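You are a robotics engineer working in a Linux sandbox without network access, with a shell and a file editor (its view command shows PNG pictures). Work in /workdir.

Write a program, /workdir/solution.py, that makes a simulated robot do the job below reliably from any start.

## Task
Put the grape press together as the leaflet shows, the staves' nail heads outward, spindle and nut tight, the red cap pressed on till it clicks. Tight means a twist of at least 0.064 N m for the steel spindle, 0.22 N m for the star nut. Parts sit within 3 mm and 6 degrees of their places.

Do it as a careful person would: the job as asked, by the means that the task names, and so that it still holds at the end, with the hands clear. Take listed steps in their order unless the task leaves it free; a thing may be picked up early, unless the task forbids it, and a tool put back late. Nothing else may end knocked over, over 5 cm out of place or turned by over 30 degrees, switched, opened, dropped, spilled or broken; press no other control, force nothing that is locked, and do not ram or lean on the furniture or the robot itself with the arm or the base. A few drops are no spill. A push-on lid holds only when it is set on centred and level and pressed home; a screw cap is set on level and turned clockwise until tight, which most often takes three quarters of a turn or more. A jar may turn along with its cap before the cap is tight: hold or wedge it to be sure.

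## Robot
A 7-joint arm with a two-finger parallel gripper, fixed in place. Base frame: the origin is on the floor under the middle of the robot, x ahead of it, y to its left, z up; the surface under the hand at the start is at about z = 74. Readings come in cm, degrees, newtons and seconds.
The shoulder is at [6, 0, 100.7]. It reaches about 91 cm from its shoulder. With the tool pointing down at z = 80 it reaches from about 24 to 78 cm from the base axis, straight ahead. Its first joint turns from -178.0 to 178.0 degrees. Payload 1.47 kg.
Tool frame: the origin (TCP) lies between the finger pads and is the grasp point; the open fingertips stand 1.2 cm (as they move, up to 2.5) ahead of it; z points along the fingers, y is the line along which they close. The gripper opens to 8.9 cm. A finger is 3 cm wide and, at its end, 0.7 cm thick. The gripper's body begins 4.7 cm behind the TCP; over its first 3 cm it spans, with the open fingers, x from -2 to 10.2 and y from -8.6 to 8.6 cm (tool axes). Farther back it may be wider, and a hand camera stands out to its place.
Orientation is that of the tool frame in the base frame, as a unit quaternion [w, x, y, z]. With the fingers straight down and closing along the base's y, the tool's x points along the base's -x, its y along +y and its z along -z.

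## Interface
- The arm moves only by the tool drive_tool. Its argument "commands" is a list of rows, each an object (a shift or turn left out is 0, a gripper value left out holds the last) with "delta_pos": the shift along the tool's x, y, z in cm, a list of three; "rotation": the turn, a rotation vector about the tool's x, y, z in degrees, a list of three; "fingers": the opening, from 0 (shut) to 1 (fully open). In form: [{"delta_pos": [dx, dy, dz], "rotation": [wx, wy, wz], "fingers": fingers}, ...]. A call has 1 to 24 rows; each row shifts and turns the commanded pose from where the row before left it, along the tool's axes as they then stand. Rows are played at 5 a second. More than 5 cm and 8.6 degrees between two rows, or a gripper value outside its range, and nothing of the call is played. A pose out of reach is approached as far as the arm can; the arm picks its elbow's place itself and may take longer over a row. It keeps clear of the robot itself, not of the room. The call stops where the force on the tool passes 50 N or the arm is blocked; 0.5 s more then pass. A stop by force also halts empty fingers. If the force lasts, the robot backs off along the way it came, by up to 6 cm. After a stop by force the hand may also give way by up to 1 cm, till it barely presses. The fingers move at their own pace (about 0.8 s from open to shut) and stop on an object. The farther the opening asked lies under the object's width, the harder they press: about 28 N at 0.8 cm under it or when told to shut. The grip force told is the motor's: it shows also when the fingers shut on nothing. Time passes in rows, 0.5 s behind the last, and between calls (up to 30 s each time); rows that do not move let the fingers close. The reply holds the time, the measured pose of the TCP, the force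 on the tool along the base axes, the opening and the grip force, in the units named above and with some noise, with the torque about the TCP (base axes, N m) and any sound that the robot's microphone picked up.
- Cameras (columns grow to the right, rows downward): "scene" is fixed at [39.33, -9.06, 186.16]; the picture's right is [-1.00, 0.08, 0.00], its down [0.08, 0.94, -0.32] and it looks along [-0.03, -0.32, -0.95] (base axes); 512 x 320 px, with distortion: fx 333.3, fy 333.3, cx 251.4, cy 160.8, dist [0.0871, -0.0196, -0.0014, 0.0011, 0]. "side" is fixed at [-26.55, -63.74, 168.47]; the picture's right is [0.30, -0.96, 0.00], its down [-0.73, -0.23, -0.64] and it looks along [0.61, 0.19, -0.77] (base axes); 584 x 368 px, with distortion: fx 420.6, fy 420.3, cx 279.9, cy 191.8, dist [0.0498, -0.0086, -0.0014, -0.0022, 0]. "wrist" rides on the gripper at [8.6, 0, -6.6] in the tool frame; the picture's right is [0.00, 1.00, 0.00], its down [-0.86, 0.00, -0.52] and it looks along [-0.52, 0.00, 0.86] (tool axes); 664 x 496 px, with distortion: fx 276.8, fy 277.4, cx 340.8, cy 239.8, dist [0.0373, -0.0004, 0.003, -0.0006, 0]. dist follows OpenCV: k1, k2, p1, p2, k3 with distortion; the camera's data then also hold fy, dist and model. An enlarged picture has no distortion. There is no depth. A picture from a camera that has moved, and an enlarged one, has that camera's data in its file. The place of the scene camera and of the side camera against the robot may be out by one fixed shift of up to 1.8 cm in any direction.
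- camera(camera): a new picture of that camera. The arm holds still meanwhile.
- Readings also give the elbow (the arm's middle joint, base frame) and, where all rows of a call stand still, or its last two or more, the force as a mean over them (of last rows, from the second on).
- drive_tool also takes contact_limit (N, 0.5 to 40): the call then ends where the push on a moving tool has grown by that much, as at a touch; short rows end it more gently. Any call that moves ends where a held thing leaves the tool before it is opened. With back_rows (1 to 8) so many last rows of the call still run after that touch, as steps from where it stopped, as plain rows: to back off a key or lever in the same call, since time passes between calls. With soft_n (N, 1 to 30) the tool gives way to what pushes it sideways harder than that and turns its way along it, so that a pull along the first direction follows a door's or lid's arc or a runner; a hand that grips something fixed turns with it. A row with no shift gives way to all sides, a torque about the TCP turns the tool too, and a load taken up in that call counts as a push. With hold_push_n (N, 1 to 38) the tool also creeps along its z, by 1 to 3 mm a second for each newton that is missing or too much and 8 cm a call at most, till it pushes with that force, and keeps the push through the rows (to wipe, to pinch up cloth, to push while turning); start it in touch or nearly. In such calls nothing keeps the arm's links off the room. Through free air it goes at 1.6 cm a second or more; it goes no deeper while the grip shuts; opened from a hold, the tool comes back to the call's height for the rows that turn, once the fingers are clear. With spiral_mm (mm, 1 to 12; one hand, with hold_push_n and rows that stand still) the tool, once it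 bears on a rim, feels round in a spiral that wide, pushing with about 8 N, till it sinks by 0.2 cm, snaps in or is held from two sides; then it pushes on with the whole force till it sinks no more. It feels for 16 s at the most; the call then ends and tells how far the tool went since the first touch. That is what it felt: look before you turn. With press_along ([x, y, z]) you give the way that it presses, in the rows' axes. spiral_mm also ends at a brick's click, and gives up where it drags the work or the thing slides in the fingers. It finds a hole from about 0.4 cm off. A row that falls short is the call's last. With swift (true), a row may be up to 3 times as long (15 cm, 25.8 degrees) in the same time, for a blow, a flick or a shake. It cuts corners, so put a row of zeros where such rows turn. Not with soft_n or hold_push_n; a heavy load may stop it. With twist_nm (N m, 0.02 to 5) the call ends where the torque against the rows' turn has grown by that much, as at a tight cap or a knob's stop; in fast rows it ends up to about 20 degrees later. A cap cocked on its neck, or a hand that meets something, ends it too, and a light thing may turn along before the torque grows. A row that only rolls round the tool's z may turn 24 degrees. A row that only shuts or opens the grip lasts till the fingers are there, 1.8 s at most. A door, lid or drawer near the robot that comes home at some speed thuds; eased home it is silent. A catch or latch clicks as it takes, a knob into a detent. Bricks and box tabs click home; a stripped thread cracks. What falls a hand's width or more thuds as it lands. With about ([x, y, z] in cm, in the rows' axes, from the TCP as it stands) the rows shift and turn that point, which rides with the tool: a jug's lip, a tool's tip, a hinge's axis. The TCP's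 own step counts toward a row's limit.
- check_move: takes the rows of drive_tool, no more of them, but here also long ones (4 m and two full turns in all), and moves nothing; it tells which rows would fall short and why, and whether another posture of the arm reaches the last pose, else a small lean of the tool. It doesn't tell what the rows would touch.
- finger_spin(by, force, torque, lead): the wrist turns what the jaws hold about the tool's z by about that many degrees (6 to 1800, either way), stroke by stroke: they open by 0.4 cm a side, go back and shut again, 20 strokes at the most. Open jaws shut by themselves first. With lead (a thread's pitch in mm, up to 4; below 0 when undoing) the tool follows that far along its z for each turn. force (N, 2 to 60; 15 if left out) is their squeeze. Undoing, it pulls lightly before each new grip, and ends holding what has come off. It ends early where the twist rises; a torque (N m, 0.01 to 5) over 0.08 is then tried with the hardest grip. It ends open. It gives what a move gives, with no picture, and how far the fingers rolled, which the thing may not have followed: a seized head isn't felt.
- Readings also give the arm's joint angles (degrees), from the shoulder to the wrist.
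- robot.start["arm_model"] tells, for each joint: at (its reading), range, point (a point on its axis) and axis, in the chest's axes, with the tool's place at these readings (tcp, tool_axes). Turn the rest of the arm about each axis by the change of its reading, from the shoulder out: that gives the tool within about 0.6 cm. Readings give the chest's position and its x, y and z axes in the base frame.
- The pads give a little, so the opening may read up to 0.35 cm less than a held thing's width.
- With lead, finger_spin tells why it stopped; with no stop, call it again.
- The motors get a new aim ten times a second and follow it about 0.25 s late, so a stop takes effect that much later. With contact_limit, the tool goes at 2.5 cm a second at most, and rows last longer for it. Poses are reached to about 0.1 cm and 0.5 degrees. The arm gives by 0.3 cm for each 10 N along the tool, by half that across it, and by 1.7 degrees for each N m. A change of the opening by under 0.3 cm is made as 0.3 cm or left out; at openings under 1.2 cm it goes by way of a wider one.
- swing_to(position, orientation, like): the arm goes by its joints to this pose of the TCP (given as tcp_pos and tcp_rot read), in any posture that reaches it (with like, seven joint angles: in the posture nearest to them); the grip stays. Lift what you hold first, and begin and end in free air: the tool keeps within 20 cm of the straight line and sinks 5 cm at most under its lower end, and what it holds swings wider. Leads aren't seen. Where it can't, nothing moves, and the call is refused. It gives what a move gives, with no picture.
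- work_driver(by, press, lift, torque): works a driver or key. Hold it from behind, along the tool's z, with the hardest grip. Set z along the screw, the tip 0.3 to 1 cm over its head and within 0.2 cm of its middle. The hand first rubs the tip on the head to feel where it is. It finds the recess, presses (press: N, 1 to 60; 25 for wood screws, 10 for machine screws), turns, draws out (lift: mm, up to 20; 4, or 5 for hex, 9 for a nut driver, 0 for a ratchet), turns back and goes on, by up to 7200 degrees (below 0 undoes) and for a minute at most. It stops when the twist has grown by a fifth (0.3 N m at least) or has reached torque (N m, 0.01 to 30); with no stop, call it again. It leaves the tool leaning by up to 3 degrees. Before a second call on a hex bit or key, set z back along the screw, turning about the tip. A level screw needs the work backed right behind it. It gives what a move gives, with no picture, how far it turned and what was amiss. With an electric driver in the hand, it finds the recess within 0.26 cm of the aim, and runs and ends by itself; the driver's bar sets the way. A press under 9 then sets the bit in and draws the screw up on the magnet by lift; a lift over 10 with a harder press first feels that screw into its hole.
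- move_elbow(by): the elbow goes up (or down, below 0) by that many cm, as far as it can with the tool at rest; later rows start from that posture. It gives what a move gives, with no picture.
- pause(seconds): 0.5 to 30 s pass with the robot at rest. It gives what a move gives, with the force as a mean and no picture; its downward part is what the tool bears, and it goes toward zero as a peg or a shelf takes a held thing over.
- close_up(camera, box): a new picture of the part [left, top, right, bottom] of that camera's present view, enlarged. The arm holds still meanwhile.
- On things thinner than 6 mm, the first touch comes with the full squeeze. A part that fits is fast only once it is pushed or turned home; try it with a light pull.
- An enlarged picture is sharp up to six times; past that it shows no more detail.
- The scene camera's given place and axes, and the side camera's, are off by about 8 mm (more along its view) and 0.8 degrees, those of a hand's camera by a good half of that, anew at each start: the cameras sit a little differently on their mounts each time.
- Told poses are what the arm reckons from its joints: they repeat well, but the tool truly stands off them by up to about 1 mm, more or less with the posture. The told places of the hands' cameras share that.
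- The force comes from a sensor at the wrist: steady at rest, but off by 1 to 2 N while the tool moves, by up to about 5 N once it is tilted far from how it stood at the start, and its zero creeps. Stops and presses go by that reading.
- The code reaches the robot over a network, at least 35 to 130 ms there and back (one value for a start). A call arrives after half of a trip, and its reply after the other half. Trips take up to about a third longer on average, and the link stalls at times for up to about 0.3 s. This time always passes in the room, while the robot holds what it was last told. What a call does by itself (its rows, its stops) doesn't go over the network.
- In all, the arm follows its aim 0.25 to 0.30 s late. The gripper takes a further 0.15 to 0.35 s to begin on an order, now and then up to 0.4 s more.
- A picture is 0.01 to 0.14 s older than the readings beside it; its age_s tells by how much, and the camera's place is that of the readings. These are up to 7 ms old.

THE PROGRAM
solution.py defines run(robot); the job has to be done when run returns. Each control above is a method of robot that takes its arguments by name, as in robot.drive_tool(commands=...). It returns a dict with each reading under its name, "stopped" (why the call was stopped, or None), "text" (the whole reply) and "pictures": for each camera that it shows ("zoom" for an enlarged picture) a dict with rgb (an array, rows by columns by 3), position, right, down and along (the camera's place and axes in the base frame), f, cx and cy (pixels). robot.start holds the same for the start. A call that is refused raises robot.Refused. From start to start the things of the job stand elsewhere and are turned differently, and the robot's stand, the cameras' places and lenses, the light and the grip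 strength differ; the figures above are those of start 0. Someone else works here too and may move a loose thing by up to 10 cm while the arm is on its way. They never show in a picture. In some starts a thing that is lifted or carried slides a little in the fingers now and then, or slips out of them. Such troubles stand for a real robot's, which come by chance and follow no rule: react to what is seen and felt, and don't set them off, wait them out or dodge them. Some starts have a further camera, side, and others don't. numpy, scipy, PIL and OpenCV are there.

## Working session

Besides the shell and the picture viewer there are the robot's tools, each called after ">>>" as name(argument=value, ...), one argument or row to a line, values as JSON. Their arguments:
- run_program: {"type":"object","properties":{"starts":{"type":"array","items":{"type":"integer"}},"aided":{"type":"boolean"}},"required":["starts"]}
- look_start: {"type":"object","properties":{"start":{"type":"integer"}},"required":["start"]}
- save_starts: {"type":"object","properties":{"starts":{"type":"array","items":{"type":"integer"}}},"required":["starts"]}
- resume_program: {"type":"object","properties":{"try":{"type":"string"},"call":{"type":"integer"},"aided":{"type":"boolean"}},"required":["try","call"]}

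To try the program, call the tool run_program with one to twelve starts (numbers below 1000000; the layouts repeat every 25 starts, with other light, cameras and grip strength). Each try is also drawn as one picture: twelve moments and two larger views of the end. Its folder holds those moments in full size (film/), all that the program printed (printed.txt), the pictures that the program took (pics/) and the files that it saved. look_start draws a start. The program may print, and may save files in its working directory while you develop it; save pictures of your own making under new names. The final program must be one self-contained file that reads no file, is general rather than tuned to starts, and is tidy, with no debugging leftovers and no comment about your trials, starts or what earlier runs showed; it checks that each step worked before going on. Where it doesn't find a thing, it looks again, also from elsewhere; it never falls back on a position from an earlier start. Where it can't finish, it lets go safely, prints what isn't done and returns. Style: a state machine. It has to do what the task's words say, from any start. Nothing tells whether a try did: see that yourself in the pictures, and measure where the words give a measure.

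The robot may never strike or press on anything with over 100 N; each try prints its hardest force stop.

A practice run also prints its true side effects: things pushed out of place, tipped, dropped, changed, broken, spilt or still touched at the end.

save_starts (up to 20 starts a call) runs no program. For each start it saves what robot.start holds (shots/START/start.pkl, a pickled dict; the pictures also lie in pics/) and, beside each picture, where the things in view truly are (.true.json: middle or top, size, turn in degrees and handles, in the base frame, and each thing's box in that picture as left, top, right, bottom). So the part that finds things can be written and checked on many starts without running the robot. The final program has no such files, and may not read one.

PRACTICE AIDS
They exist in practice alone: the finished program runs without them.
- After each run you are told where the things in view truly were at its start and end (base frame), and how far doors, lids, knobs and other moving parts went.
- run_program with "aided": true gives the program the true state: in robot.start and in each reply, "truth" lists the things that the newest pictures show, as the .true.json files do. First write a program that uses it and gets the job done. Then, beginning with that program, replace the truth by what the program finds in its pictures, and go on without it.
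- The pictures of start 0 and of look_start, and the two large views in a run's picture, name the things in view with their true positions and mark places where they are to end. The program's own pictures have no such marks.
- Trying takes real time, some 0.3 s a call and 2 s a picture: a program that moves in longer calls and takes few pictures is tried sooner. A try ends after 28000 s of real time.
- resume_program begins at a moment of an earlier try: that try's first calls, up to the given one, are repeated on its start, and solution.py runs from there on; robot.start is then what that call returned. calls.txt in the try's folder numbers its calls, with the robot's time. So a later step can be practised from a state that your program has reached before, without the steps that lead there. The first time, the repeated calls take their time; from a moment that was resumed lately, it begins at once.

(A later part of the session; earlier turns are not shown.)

>>> run_program(
  starts=[4],
  aided=true,
)

```text
start 4: the program ran to its end; ended at 55 s after 35 calls; force stops 0; side effects: none; picture: runs/008_start4/film.png
truly, at the start (base frame, cm): press pan middle [57.5, 6.4, 78.3], turned -94.0 degrees; oak stave middle [47.0, 41.0, 79.2], turned -80.0 degrees; oak stave middle [51.9, 41.9, 79.2], turned -80.0 degrees; oak stave middle [56.8, 42.8, 79.2], turned -80.0 degrees; oak stave middle [61.7, 43.7, 79.2], turned -80.0 degrees; oak stave middle [66.7, 44.6, 79.2], turned -80.0 degrees; oak stave middle [47.9, 36.1, 79.2], turned -80.0 degrees; oak stave middle [52.8, 37.0, 79.2], turned -80.0 degrees; oak stave middle [57.7, 37.9, 79.2], turned -80.0 degrees; oak stave middle [62.6, 38.8, 79.2], turned -80.0 degrees; oak stave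 middle [67.6, 39.7, 79.2], turned -80.0 degrees; drain grid middle [67.6, -23.6, 75.7], turned -87.0 degrees; iron hoop middle [38.2, 17.5, 74.7], turned -86.0 degrees; pressing board middle [54.7, -19.2, 78.0], turned -157.0 degrees; pressing board middle [56.0, -32.8, 78.0], turned -123.0 degrees; thrust plate middle [39.7, -1.6, 74.5], turned -75.0 degrees
truly, at the end (base frame, cm): press pan middle [63.0, 6.3, 78.3], turned -97.0 degrees; oak stave middle [50.1, 41.5, 79.2], turned -79.0 degrees; oak stave middle [55.0, 42.4, 79.2], turned -79.0 degrees; oak stave middle [59.9, 43.4, 79.2], turned -80.0 degrees; oak stave middle [64.9, 44.3, 79.2], turned -80.0 degrees; oak stave middle [69.7, 45.2, 79.2], turned -79.0 degrees; oak stave middle [51.0, 36.6, 79.2], turned -80.0 degrees; oak stave middle [55.9, 37.5, 79.2], turned -80.0 degrees; oak stave middle [60.8, 38.4, 79.2], turned -80.0 degrees; oak stave middle [65.7, 39.3, 79.2], turned -80.0 degrees; oak stave middle [70.6, 40.2, 79.2], turned -80.0 degrees; drain grid middle [67.6, -23.6, 75.7], turned -87.0 degrees; iron hoop middle [38.2, 17.5, 74.7], turned -86.0 degrees; pressing board middle [54.7, -19.2, 78.0], turned -157.0 degrees; pressing board middle [56.0, -32.8, 78.0], turned -123.0 degrees; thrust plate middle [39.7, -1.6, 74.5], turned -75.0 degrees
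grip [43.19, -27.52, 88.01] [-0.2, -0.1, 0.2] [0.01, 0.0, 0.0] 1.15 28.6 None
lifted [43.2, -27.49, 95.98] [-0.1, 0.1, -1.2] [0.0, -0.01, -0.01] 1.15 28.2 None
t: 14.8
tcp_pos: [43.2, -27.49, 95.98]
tcp_rot: [0.001, 0.708, -0.706, 0.001]
ft_force: [-0.1, 0.1, -1.2]
mean force: [0.05, -0.06, -1.28]
moment: [0.0, -0.01, -0.01]
gripper_width: 1.15
grip_force: 28.2
joint angles: [-23.1, -0.9, -13.2, 119.2, -0.3, 61.6, 53.6]
elbow: [9.8, -2.91, 130.08]
joints allow a turn about the tool's z of: [120.0, -220.0]
chest position: [0.01, -0.01, 100.69]
chest axes: [[1.0, 0.0, 0.0], [0.0, 1.0, 0.0], [0.0, 0.0, 1.0]]
back [43.24, -27.56, 88.0] [-0.4, 0.3, 0.2] [0.04, 0.08, 0.0] 1.15 28.1 None
rack [40.35, 37.35, 77.38] [-4.0, -0.3, 1.2] [0.01, 0.0, 0.01] 0.0 22.7 None
rack [41.59, 37.54, 77.48] [-3.7, -0.2, 0.3] [-0.01, 0.03, 0.01] 0.0 22.4 None
rack [42.39, 37.72, 77.52] [-6.0, -0.7, 2.4] [-0.05, 0.03, 0.02] 0.0 22.7 None
pan [61.37, 11.18, 83.91] [-15.3, -1.3, 6.5] [0.01, 0.11, -0.14] 0.0 22.4 None
pan [63.56, 11.28, 83.78] [-18.5, 1.6, 1.5] [-0.04, 0.15, -0.12] 0.0 22.9 None
pan [65.88, 11.01, 83.93] [-18.3, 2.9, 1.2] [0.0, 0.26, -0.11] 0.0 22.7 None
STOPPED stopped in row 6: the force on the tool changed by as much as was asked; the commanded pose now lies on the row's line, as far along as the tool got
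pan [67.6, 10.75, 84.31] [0.1, -0.3, 0.4] [0.0, -0.01, 0.0] 0.0 22.8 stopped in row 6: the force on the tool changed by as much as was asked; the commanded pose now lies on the row's line, as far along as the tool got
```

```bash
cd /workdir; ls . dev runs shots; cat dev/p0_head.py dev/p1_mesh.py dev/p3_view.py
```

```text
.:
dev
pics
runs
shots
solution.py
start0
tmp

dev:
dv.py
e1.py
lib0.py
m1.py
m2.py
m3.py
m4.py
m5.py
m6.py
m7.py
m8.py
m9.py
mont.py
p0_head.py
p1_mesh.py
p3_view.py

runs:
002_start1
003_start0
004_start4
005_start4
006_start4
007_start4
008_start4

shots:
0
1
10
11
2
3
4
5
6
7
8
9
"""Assembles the grape press, step by step as its leaflet shows.

Lengths are in cm, angles in degrees, poses are 4x4 matrices in the base frame.
"""
import cv2
import numpy as np
from scipy import ndimage
from scipy.spatial.transform import Rotation

TABLE = 74.0


# ---------------------------------------------------------------- poses

def pose(p=(0, 0, 0), R=np.eye(3)):
    T = np.eye(4)
    T[:3, :3], T[:3, 3] = R, p
    return T


def shift(x=0.0, y=0.0, z=0.0):
    return pose((x, y, z))


def turn(x=0.0, y=0.0, z=0.0):
    return pose(R=Rotation.from_rotvec([x, y, z], degrees=True).as_matrix())


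def flat(x, y, z, yaw=0.0):
    """The pose of a thing that stands upright."""
    return shift(x, y, z) @ turn(z=yaw)


def nudge(d):
    """A small motion from three shifts and a rotation vector."""
    return pose(d[:3], Rotation.from_rotvec(d[3:6], degrees=True).as_matrix())


def inv(T):
    return pose(-T[:3, :3].T @ T[:3, 3], T[:3, :3].T)


def apply(T, P):
    return np.asarray(P, float) @ T[:3, :3].T + T[:3, 3]


def rotvec(T):
    return Rotation.from_matrix(T[:3, :3]).as_rotvec(degrees=True)


def yaw_of(T):
    return np.degrees(np.arctan2(T[1, 0] - T[0, 1], T[0, 0] + T[1, 1]))


def tilt_of(T):
    return np.degrees(np.arccos(np.clip(T[2, 2], -1, 1)))


def wrap(a, period=360.0):
    return (a + period / 2) % period - period / 2


def unit(v):
    return v / np.maximum(np.linalg.norm(v, axis=-1, keepdims=True), 1e-12)


# ---------------------------------------------------------------- meshes

def loft(rings, capped=True):
    """A solid through rings of points, each anticlockwise seen from the next ring's side."""
    V = np.concatenate(rings).astype(float)
    n, F = len(rings[0]), []
    for k in range(len(rings) - (1 if capped else 0)):
        a, b = k * n, (k + 1) % len(rings) * n
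        for i in range(n):
            j = (i + 1) % n
            F += [(a + i, a + j, b + j), (a + i, b + j, b + i)]
    if capped:
        m, last = len(V), len(V) - n
        V = np.vstack([V, V[:n].mean(0), V[last:].mean(0)])
        F += [(m, (i + 1) % n, i) for i in range(n)]
        F += [(m + 1, last + i, last + (i + 1) % n) for i in range(n)]
    return V, np.array(F)


def level(xy, z):
    return np.c_[np.asarray(xy, float), np.full(len(xy), z)]


def circle(r, n, phase=0.0):
    a = np.radians(phase) + np.arange(n) * 2 * np.pi / n
    return r * np.c_[np.cos(a), np.sin(a)]


def rect(x0, x1, y0, y1):
    return np.array([(x0, y0), (x1, y0), (x1, y1), (x0, y1)], float)


def prism(xy, z0, z1):
    return loft([level(xy, z0), level(xy, z1)])


def box(x0, x1, y0, y1, z0, z1):
    return prism(rect(x0, x1, y0, y1), z0, z1)


def lathe(profile, n=36, phase=0.0, hollow=False):
    """A turned solid from (radius, height) pairs: up the outside and, if hollow, down the inside."""
    return loft([level(circle(r, n, phase), z) for r, z in profile], capped=not hollow)


def moved(solid, T):
    return apply(T, solid[0]), solid[1]


class Mesh:
    """Triangles with their edges. The solids in `blank` hide other edges but show none."""

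    def __init__(self, solids, blank=()):
        V, F, sharp_faces = [], [], sum(len(f) for _, f in solids)
        for v, f in list(solids) + list(blank):
            F.append(f + sum(len(w) for w in V))
            V.append(v)
        self.V, self.F = np.vstack(V), np.vstack(F)
        A, B, C = self.V[self.F.T]
        self.N = unit(np.cross(B - A, C - A))
        sides = {}
        for k, f in enumerate(self.F[:sharp_faces].tolist()):
            for i in range(3):
                sides.setdefault((min(f[i], f[i - 1]), max(f[i], f[i - 1])), []).append(k)
        self.E = np.array(list(sides), int).reshape(-1, 2)
        self.EF = np.array(list(sides.values()), int).reshape(-1, 2)
        self.crease = (self.N[self.EF[:, 0]] * self.N[self.EF[:, 1]]).sum(1) < 0.85

    def edges(self, eye):
        """The edges that show from a point, and which of them are outlines."""
        front = ((eye - self.V[self.F[:, 0]]) * self.N).sum(1) > 0
        a, b = front[self.EF.T]
        keep = (a != b) | (a & b & self.crease)
        return self.E[keep], (a != b)[keep]

    def hides(self, eye, P, margin=0.06):
        """Which of the points the mesh hides from the eye."""
        A, B, C = self.V[self.F.T] - eye
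        front = (A * self.N).sum(1) < 0
        A, B, C, N = A[front], B[front], C[front], self.N[front]
        reach = np.linalg.norm(P - eye, axis=1)
        D = (P - eye) / reach[:, None]
        hit = (D @ np.cross(A, B).T <= 0) & (D @ np.cross(B, C).T <= 0) & (D @ np.cross(C, A).T <= 0)
        i, k = np.nonzero(hit)
        depth = (A[k] * N[k]).sum(1) / np.minimum((D[i] * N[k]).sum(1), -1e-9)
        hidden = np.zeros(len(P), bool)
        hidden[i[depth < reach[i] - margin]] = True
        return hidden


# ---------------------------------------------------------------- pictures and edge fitting

MOUNT = pose((8.64, 0, -6.64), np.array([[0, -0.8557, -0.5175], [1, 0, 0], [0, -0.5175, 0.8557]]))


class View:
    """A picture with its lens, the camera's pose and, for the wrist camera, the tool's pose."""

    def __init__(self, pic, tcp=None, mount=MOUNT, opening=8.9):
        self.rgb = pic["rgb"]
        self.soft = cv2.GaussianBlur(np.sqrt(self.rgb.astype(np.float32) + 8) * 16, (0, 0), 0.9)
        self.h, self.w = self.rgb.shape[:2]
        self.f = np.array([pic["f"], pic.get("fy", pic["f"])], float)
        self.c = np.array([pic["cx"], pic["cy"]], float)
        self.dist = np.array(pic.get("dist", np.zeros(5)), float)
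        axes = np.array([pic["right"], pic["down"], pic["along"]], float).T
        self.cam = pose(pic["position"], Rotation.from_matrix(axes).as_matrix())
        self.tool, self.opening = None, opening
        if tcp is not None:
            self.tool = pose(tcp, Rotation.from_matrix(axes @ MOUNT[:3, :3].T).as_matrix())
            self.cam = self.tool @ mount

    def pixels(self, Q):
        """Pixel places of points given in the camera's axes."""
        xy = Q[..., :2] / np.maximum(Q[..., 2:], 1e-3)
        k1, k2, p1, p2, _ = self.dist
        x, y = np.clip(xy[..., 0], -3, 3), np.clip(xy[..., 1], -3, 3)
        r2 = x * x + y * y
        g = 1 + k1 * r2 + k2 * np.minimum(r2, 2) ** 2
        xd = x * g + 2 * p1 * x * y + p2 * (r2 + 2 * x * x)
        yd = y * g + 2 * p2 * x * y + p1 * (r2 + 2 * y * y)
        return np.stack([xd, yd], -1) * self.f + self.c

    def project(self, P):
        return self.pixels(apply(inv(self.cam), P))

    def inside(self, uv, margin=2):
        return ((uv >= margin) & (uv <= np.array([self.w, self.h]) - 1 - margin)).all(-1)

    def on_level(self, uv, z):
        """Where the rays through pixels meet the level z."""
        K = np.array([[self.f[0], 0, self.c[0]], [0, self.f[1], self.c[1]], [0, 0, 1]])
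        xy = cv2.undistortPoints(np.array(uv, float).reshape(-1, 1, 2), K, self.dist)[:, 0]
        d = np.c_[xy, np.ones(len(xy))] @ self.cam[:3, :3].T
        return self.cam[:3, 3] + d * ((z - self.cam[2, 3]) / np.minimum(d[:, 2:], -1e-3))

    def sample(self, image, uv):
        uv = uv.astype(np.float32)
        return cv2.remap(image, uv[..., 0], uv[..., 1], cv2.INTER_LINEAR, borderMode=cv2.BORDER_REPLICATE)


class Trace:
    """Points along the visible edges of a mesh in one view, and where the picture shows those edges."""

    def __init__(self, view, mesh, T, covers=(), most=500):
        """T is the mesh's pose in the camera's axes; covers are (mesh, pose) pairs in the same axes."""
        self.view = view
        eye = inv(T)[:3, 3]
        E, outline = mesh.edges(eye)
        ends = apply(T, mesh.V[E])
        px = view.pixels(ends)
        length = np.linalg.norm(px[:, 1] - px[:, 0], axis=1) * (ends[..., 2].min(1) > 1)
        count = np.ceil(length / max(5.0, length.sum() / (2 * most)) - 0.25).astype(int)
        k = np.repeat(np.arange(len(E)), count)
        t = ((np.arange(len(k)) - np.repeat(np.cumsum(count) - count, count) + 0.5) / count[k])[:, None]
        P = mesh.V[E[k, 0]] * (1 - t) + mesh.V[E[k, 1]] * t
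        Q = apply(T, P)
        ok = view.inside(view.pixels(Q), 4)
        ok[ok] = ~mesh.hides(eye, P[ok])
        for other, U in covers:
            ok[ok] = ~other.hides(inv(U)[:3, 3], apply(inv(U), Q[ok]))
        k = k[ok]
        self.E, self.t, self.P, self.outline = E[k], t[ok], P[ok], outline[k]
        self.uv = view.pixels(Q[ok])
        self.along = unit(px[k, 1] - px[k, 0])
        self.across = self.along[:, ::-1] * (1, -1)
        self.scale = view.f[0] / np.median(Q[ok, 2]) if ok.any() else 1.0

    def search(self, reach):
        """Finds the nearest clear edge within `reach` cm across each point."""
        self.reach = max(2.5, reach * self.scale)
        n = int(np.ceil(self.reach)) + 2
        self.found, self.weight = self.uv.copy(), np.zeros(len(self.uv))
        if not len(self.uv):
            return self
        steps = np.arange(-n, n + 1)
        line = self.uv[:, None] + steps[None, :, None] * self.across[:, None]
        tone = sum(self.view.sample(self.view.soft, line + s * self.along[:, None]) for s in (-1.5, 0, 1.5)) / 3
        g = np.linalg.norm(tone[:, 2:] - tone[:, :-2], axis=2) / 2
        left, mid, right = g[:, :-2], g[:, 1:-1], g[:, 2:]
        offset = steps[2:-2] + 0.5 * (right - left) / np.maximum(2 * mid - left - right, 1e-6)
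        peak = (mid > left) & (mid >= right) & (mid > 1.6)
        merit = np.where(peak, np.sqrt(np.minimum(mid, 14)) * np.exp(-2 * np.clip(offset / self.reach, -3, 3) ** 2), 0)
        rows, best = np.arange(len(merit)), merit.argmax(1)
        hit = merit[rows, best] > 0
        self.found = self.uv + np.where(hit, offset[rows, best], 0)[:, None] * self.across
        self.weight = hit * np.minimum(mid[rows, best] / 8, 1)
        return self

    def errors(self, T):
        return ((self.view.pixels(apply(T, self.P)) - self.found) * self.across).sum(1)


def fit_edges(sigma, scene, reaches, most=500):
    """Fits parameters, zero at first and spread by sigma, so that meshes match the pictures' edges.

    scene(x) lists (view, mesh, pose in the camera's axes, covers). Returns x, the share of
    matching edge points for each entry, and the spread of x.
    """
    sigma = np.asarray(sigma, float)
    x, free = np.zeros(len(sigma)), np.nonzero(sigma)[0]
    for reach in reaches:
        traces = [Trace(*entry, most=most).search(reach) for entry in scene(x)]
        weight = np.concatenate([t.weight for t in traces])
        width = np.concatenate([np.full(len(t.weight), max(0.6, t.reach / 4)) for t in traces])

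        def errors(y):
            return np.concatenate([t.errors(entry[2]) for t, entry in zip(traces, scene(y))])

        e = errors(x)
        J = np.stack([(errors(x + 1e-3 * (np.arange(len(x)) == i)) - e) / 1e-3 for i in free], 1)
        step = np.zeros(len(free))
        for _ in range(5):
            w = 0.15 * weight / (1 + ((e + J @ step) / width) ** 2) ** 2 / width ** 2
            H = J.T @ (J * w[:, None]) + np.diag(sigma[free] ** -2.0)
            step = -np.linalg.solve(H, J.T @ (w * e) + x[free] / sigma[free] ** 2)
        x[free] += step
    spread = np.zeros(len(x))
    spread[free] = np.sqrt(np.diag(np.linalg.inv(H)))
    shares = [float(((np.abs(t.errors(entry[2])) < max(1.2, 0.04 * t.scale)) & (t.weight > 0)).sum() / max(len(t.P), 25))
              for t, entry in zip(traces, scene(x))]
    return x, shares, spread
```

```bash
cd /workdir; cat dev/dv.py dev/mont.py dev/lib0.py dev/e1.py; python3 dev/mont.py runs/008_start4 spin,w 2 m
```

```text
import sys,pickle,os
D='/workdir/dev/'
for _f in sorted(os.listdir(D)):
    if _f[0]=='p' and _f[1].isdigit() and _f.endswith('.py'): exec(compile(open(D+_f).read(),D+_f,'exec'))
from mont import mont
np.set_printoptions(precision=3,suppress=True,linewidth=200)
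def load(run,mount=MOUNT):
    S=pickle.load(open(f'/workdir/runs/{run}/shots.pkl','rb'))
    V=[View(s[1],s[2],mount) for s in S]
    for v,s in zip(V,S): v.name=s[0]
    return V
def overlay(v,items,k=1,crop=None,covers=()):
    im=cv2.resize(v.rgb,None,fx=k,fy=k,interpolation=cv2.INTER_CUBIC)
    for mesh,T in items:
        t=Trace(v,mesh,inv(v.cam)@T,covers,most=1500)
        for u,a in zip(t.uv,t.along):
            p=(u+0.5)*k-0.5
            cv2.line(im,tuple(np.int32((p-a*k*0.7)*16)),tuple(np.int32((p+a*k*0.7)*16)),(0,255,255),1,cv2.LINE_AA,4)
    return im
def fit_shape(build,par,free,groups,mount_sigma=0,reaches=(.4,.3,.2,.12,.08,.05,.04,.04),verbose=True,psig=(1,1,0,0,0,5)):
    """groups: list of dict(views, T, name); build(name,par)->Mesh"""
    from scipy.optimize import least_squares
    ng=len(groups); x=np.zeros(len(free)+6*ng+6)
    sig=np.r_[[0.3]*len(free),np.concatenate([g.get('sig',psig) for g in groups]),np.ones(6)*mount_sigma]
    fr=np.nonzero(sig)[0]
    def state(x):
        p=dict(par); p.update({k:par[k]+x[i] for i,k in enumerate(free)})
        out=[];cache={}
        for gi,g in enumerate(groups):
            if g['name'] not in cache: cache[g['name']]=build(g['name'],p)
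            m=cache[g['name']]; T=g['T']@nudge(x[len(free)+6*gi:])
            for v in g['views']: out.append((v,m,inv(v.cam@nudge(x[-6:]))@T))
        return p,out
    for reach in reaches:
        tr=[Trace(*e,most=800).search(reach) for e in state(x)[1]]
        def err(x):
            o=[]
            for t,(v,m,T) in zip(tr,state(x)[1]):
                t.P=m.V[t.E[:,0]]*(1-t.t)+m.V[t.E[:,1]]*t.t; o.append(t.errors(T))
            return np.concatenate(o)
        e=err(x); J=np.stack([(err(x+1e-3*(np.arange(len(x))==i))-e)/1e-3 for i in fr],1)
        wt=np.concatenate([t.weight for t in tr]); wd=np.concatenate([np.full(len(t.weight),max(.8,t.reach/3)) for t in tr]); st=np.zeros(len(fr))
        for _ in range(6):
            w=.15*wt/(1+((e+J@st)/wd)**2)**2/wd**2
            H=J.T@(J*w[:,None])+np.diag(sig[fr]**-2.); st=-np.linalg.solve(H,J.T@(w*e)+x[fr]/sig[fr]**2)
        x[fr]+=st
    sp=np.zeros(len(x)); sp[fr]=np.sqrt(np.diag(np.linalg.inv(H)))
    e=err(x); p=state(x)[0]
    if verbose:
        print('inl',np.mean((abs(e)<1.2)&(wt>0)),'med',np.median(abs(e[wt>0])))
        print({k:(round(float(p[k]),3),round(float(sp[i]),3)) for i,k in enumerate(free)})
    Ts=[g['T']@nudge(x[len(free)+6*gi:]) for gi,g in enumerate(groups)]
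    if verbose:
        for T in Ts: print(T[:3,3],round(yaw_of(T),2),round(tilt_of(T),2))
        if mount_sigma: print('mount',x[-6:],sp[-6:])
    return p,Ts,x[-6:]
def ortho(v,T,x0,x1,y0,y1,res=40,grid=1):
    xs=np.arange(x0,x1,1/res); ys=np.arange(y1,y0,-1/res)
    P=np.dstack([*np.meshgrid(xs,ys),np.zeros((len(ys),len(xs)))])
    im=v.sample(v.rgb,v.project(apply(T,P))).copy()
    if grid:
        for x in np.arange(np.ceil(x0),x1,grid):
            for y in np.arange(np.ceil(y0),y1,grid):
                cv2.circle(im,(int((x-x0)*res),int((y1-y)*res)),2 if (x==0 or y==0) else 1,(0,255,255) if x%5 or y%5 else (255,255,0),-1)
    return im
def tri(obs):
    A=np.zeros((3,3));b=np.zeros(3)
    for v,uv in obs:
        d=unit(v.on_level([uv],0)[0]-v.cam[:3,3]); Pm=np.eye(3)-np.outer(d,d); A+=Pm;b+=Pm@v.cam[:3,3]
    p=np.linalg.solve(A,b); return p,[np.round(v.project(p)-uv,1) for v,uv in obs]
import pickle, numpy as np, cv2, sys
def mont(ims,cols=2,out='/workdir/tmp/m.png',size=None,labels=None,rgb=True):
    size=size or (ims[0].shape[1],ims[0].shape[0])
    ims=[cv2.resize(np.ascontiguousarray(i),size,interpolation=cv2.INTER_AREA if i.shape[1]>size[0] else cv2.INTER_CUBIC) for i in ims]
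    if labels:
        for i,l in zip(ims,labels): cv2.putText(i,str(l),(4,16),0,0.55,(255,255,0),2)
    while len(ims)%cols: ims.append(ims[0]*0)
    m=np.vstack([np.hstack(ims[i:i+cols]) for i in range(0,len(ims),cols)])
    cv2.imwrite(out,m[:,:,::-1] if rgb else m)
if __name__=='__main__':
    S=pickle.load(open(sys.argv[1]+'/shots.pkl','rb'))
    sel=[(i,s) for i,s in enumerate(S) if s[0] in sys.argv[2].split(',')]
    cols=int(sys.argv[3]) if len(sys.argv)>3 else 2
    mont([s[1]['rgb'] for i,s in sel],cols,labels=[i for i,s in sel],size=(664,496),out='/workdir/tmp/'+(sys.argv[4] if len(sys.argv)>4 else 'm')+'.png')
import numpy as np, pickle, time
from scipy.spatial.transform import Rotation as Rot

def quat_R(q): return Rot.from_quat([q[1],q[2],q[3],q[0]]).as_matrix()
def R_quat(R):
    q=Rot.from_matrix(R).as_quat(); return [float(q[3]),float(q[0]),float(q[1]),float(q[2])]
def Rz(a): return Rot.from_euler('z',a,degrees=True).as_matrix()
def Ry(a): return Rot.from_euler('y',a,degrees=True).as_matrix()
def Rx(a): return Rot.from_euler('x',a,degrees=True).as_matrix()
DOWN=np.diag([-1.,1,-1])
def down(yaw,tilt=0):
    # yaw: horizontal direction in which the camera looks; tilt>0 leans the fingers that way
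    return Rz(yaw)@Ry(-tilt)@DOWN
CAMP=np.array([8.6,0,-6.6]); CAMD=np.array([-0.517,0,0.856])
class Arm:
    def __init__(s,robot):
        s.r=robot; s.last=robot.start; s.log=[]; s.shots=[]
    @property
    def p(s): return np.array(s.last['tcp_pos'],float)
    @property
    def R(s): return quat_R(s.last['tcp_rot'])
    def rows(s,p,R,step=4.5,ang=8.0,p0=None,R0=None,fingers=None):
        p0=s.p if p0 is None else p0; R0=s.R if R0 is None else R0
        rv=Rot.from_matrix(R0.T@R).as_rotvec(degrees=True)
        n=int(max(1,np.ceil(np.linalg.norm(p-p0)/step),np.ceil(np.linalg.norm(rv)/ang)))
        out=[];Rc=R0
        for i in range(n):
            row={'delta_pos':[float(v) for v in Rc.T@(p-p0)/n],'rotation':[float(v) for v in rv/n]}
            if fingers is not None: row['fingers']=fingers
            out.append(row); Rc=Rc@Rot.from_rotvec(rv/n,degrees=True).as_matrix()
        return out
    def drive(s,rows,**kw):
        for i in range(0,len(rows),24):
            s.last=s.r.drive_tool(commands=rows[i:i+24],**kw)
            if s.last['stopped']: print('STOPPED',s.last['stopped']); break
        return s.last
    def move(s,p,R=None,step=4.5,fingers=None,**kw):
        R=s.R if R is None else R
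        return s.drive(s.rows(np.array(p,float),R,step,fingers=fingers),**kw)
    def swing(s,p,R,like=None):
        kw={} if like is None else {'like':like}
        s.last=s.r.swing_to(position=[float(v) for v in p],orientation=R_quat(R),**kw); return s.last
    def grip(s,w):
        s.last=s.r.drive_tool(commands=[{'fingers':float(np.clip(w/8.9,0,1))}]); return s.last
    def view_pose(s,target,yaw,dist,tilt=0):
        R=down(yaw,tilt); return np.array(target,float)-R@(CAMP+CAMD*dist),R
    def shot(s,name,box=None,cam='wrist'):
        r=s.r.camera(camera=cam) if box is None else s.r.close_up(camera=cam,box=[int(b) for b in box])
        pic=r['pictures'][cam if box is None else 'zoom']
        s.shots.append((name,pic,s.p,s.R,s.last['joint angles'])); return pic
    def zoom(s,name,k,c=(340,240)):
        w,h=332/k,248/k
        return s.shot(name,[c[0]-w,c[1]-h,c[0]+w,c[1]+h])
    def save(s): pickle.dump(s.shots,open('shots.pkl','wb'))

class Kin:
    def __init__(s,start):
        m=start['arm_model']; s.q0=np.array(m['at']); s.lim=np.array(m['range'])
        C=np.array(start['chest axes']).T; c=np.array(start['chest position'])
        s.pt=np.array(m['point'])@C.T+c; s.ax=np.array(m['axis'])@C.T; s.ax/=np.linalg.norm(s.ax,axis=1)[:,None]
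        s.p0=C@np.array(m['tcp'])+c; s.R0=C@np.array(m['tool_axes']).T
    def fk(s,q):
        R=np.eye(3); t=np.zeros(3); P=[];A=[]
        for i in range(7):
            P.append(R@s.pt[i]+t); A.append(R@s.ax[i])
            Ri=Rot.from_rotvec(s.ax[i]*np.radians(q[i]-s.q0[i])).as_matrix()
            t=R@(s.pt[i]-Ri@s.pt[i])+t; R=R@Ri
        return R@s.p0+t,R@s.R0,np.array(P),np.array(A)
    def ik(s,p,R):
        az=np.degrees(np.arctan2(p[1],p[0]-6)); yaw=np.degrees(np.arctan2(R[1,1],R[0,1]))-90
        q=np.array([az,10,0,90,0,80,(az-yaw)%360-180.])
        for it in range(100):
            pp,RR,P,A=s.fk(q)
            e=np.r_[(p-pp)/30,Rot.from_matrix(R@RR.T).as_rotvec()]
            J=np.vstack([np.cross(A,pp-P).T/30,A.T]); Ji=J.T@np.linalg.inv(J@J.T+1e-4*np.eye(6))
            n=np.zeros(7); n[2]=-np.radians(q[2])*.5
            d=Ji@e+(np.eye(7)-Ji@J)@n
            q=q+np.degrees(d)*min(1,.3/max(1e-9,abs(d).max()))
            if abs(d).max()<1e-4: break
        return q,np.linalg.norm(e)
def ray(pic,u,v):
    import cv2
    K=np.array([[pic['f'],0,pic['cx']],[0,pic.get('fy',pic['f']),pic['cy']],[0,0,1]])
    x=cv2.undistortPoints(np.array([[[u,v]]],float),K,np.array(pic.get('dist',np.zeros(5)),float))[0,0]
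    return x[0]*np.array(pic['right'])+x[1]*np.array(pic['down'])+np.array(pic['along'])
def on_z(pic,u,v,z):
    d=ray(pic,u,v); return pic['position']+d*(z-pic['position'][2])/d[2]
def goto(a,k,p,R,zs=100):
    p=np.array(p,float)
    q,e=k.ik(p,R)
    if e>1e-2 or np.any(q<k.lim[:,0]+3) or np.any(q>k.lim[:,1]-3):
        print('no ik',p,q,e); return False
    try:
        if a.p[2]<zs-1: a.move([a.p[0],a.p[1],zs])
        hi=np.array([p[0],p[1],max(p[2],zs)])
        q,e=k.ik(hi,R)
        a.swing(hi,R,[float(v) for v in q])
        if p[2]<zs: a.move(p,R)
        a.drive([{}])
    except a.r.Refused as ex:
        print('refused',ex); return False
    return True
def zoom_at(a,name,P,k,cam='wrist'):
    if cam=='wrist':
        Q=a.R.T@(np.array(P,float)-a.p)-CAMP; x=np.array([Q[1],Q@np.array([-.856,0,-.517])])/(Q@CAMD)*277+[340,240]; W,H=664,496
    else:
        pic=a.r.start['pictures'][cam]; Q=np.array(P,float)-pic['position']; x=np.array([Q@pic['right'],Q@pic['down']])/(Q@pic['along'])*pic['f']+[pic['cx'],pic['cy']]; H,W=pic['rgb'].shape[:2]
    w,h=W/2/k,H/2/k; x=np.clip(x,[w,h],[W-w,H-h])
    return a.shot(name,[x[0]-w,x[1]-h,x[0]+w,x[1]+h],cam)
def run(robot):
    a=Arm(robot); k=Kin(robot.start)
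    C=np.array([57.91,11.39,0]); P=lambda x,y,z: C+Rz(-93.69)@np.array([x,y,0])+[0,0,z]
    def show(n): print(n,a.last['tcp_pos'],a.last['ft_force'],a.last['moment'],a.last['gripper_width'],a.last['grip_force'],a.last['stopped'])
    # spindle
    goto(a,k,[43.226,-27.526,96],down(90)); a.grip(2.5)
    a.move([43.226,-27.526,88],step=2); a.grip(0); show('grip')
    a.move([43.226,-27.526,96],step=1); a.drive([{},{},{}]); show('lifted'); print(a.last['text'])
    zoom_at(a,'spin',a.p+[0,0,-8],3,'side');zoom_at(a,'spin',a.p+[0,0,-12],6,'side'); a.shot('w'); zoom_at(a,'w',a.p+[0,0,-12],6)
    a.move([43.226,-27.526,88.05],step=.5,contact_limit=10); show('back'); a.grip(2.5); a.move([43.226,-27.526,100])
    # rack: push along its length with shut fingers
    a.grip(0)
    Q=lambda x,y,z: np.array([57.284,40.458,0])+Rz(-79.41)@np.array([x,y,0])+[0,0,z]
    goto(a,k,Q(0,-19,90),down(100)); a.move(Q(0,-19,77.5))
    for i in range(3):
        a.move(Q(0,-17+i,77.5),step=.4,contact_limit=25); show('rack')
    a.move(Q(0,-19,77.5)); a.move(Q(0,-19,100))
    goto(a,k,P(0,0,95),down(90)); a.move(P(0,0,84))
    for i in range(5):
        a.move(P(0,4+2*i,84),step=.4,contact_limit=30); show('pan')
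        if a.last['stopped']: break
    a.move(a.p-(P(0,2,0)-P(0,0,0))); a.move(a.p+[0,0,15])
    a.save()
```

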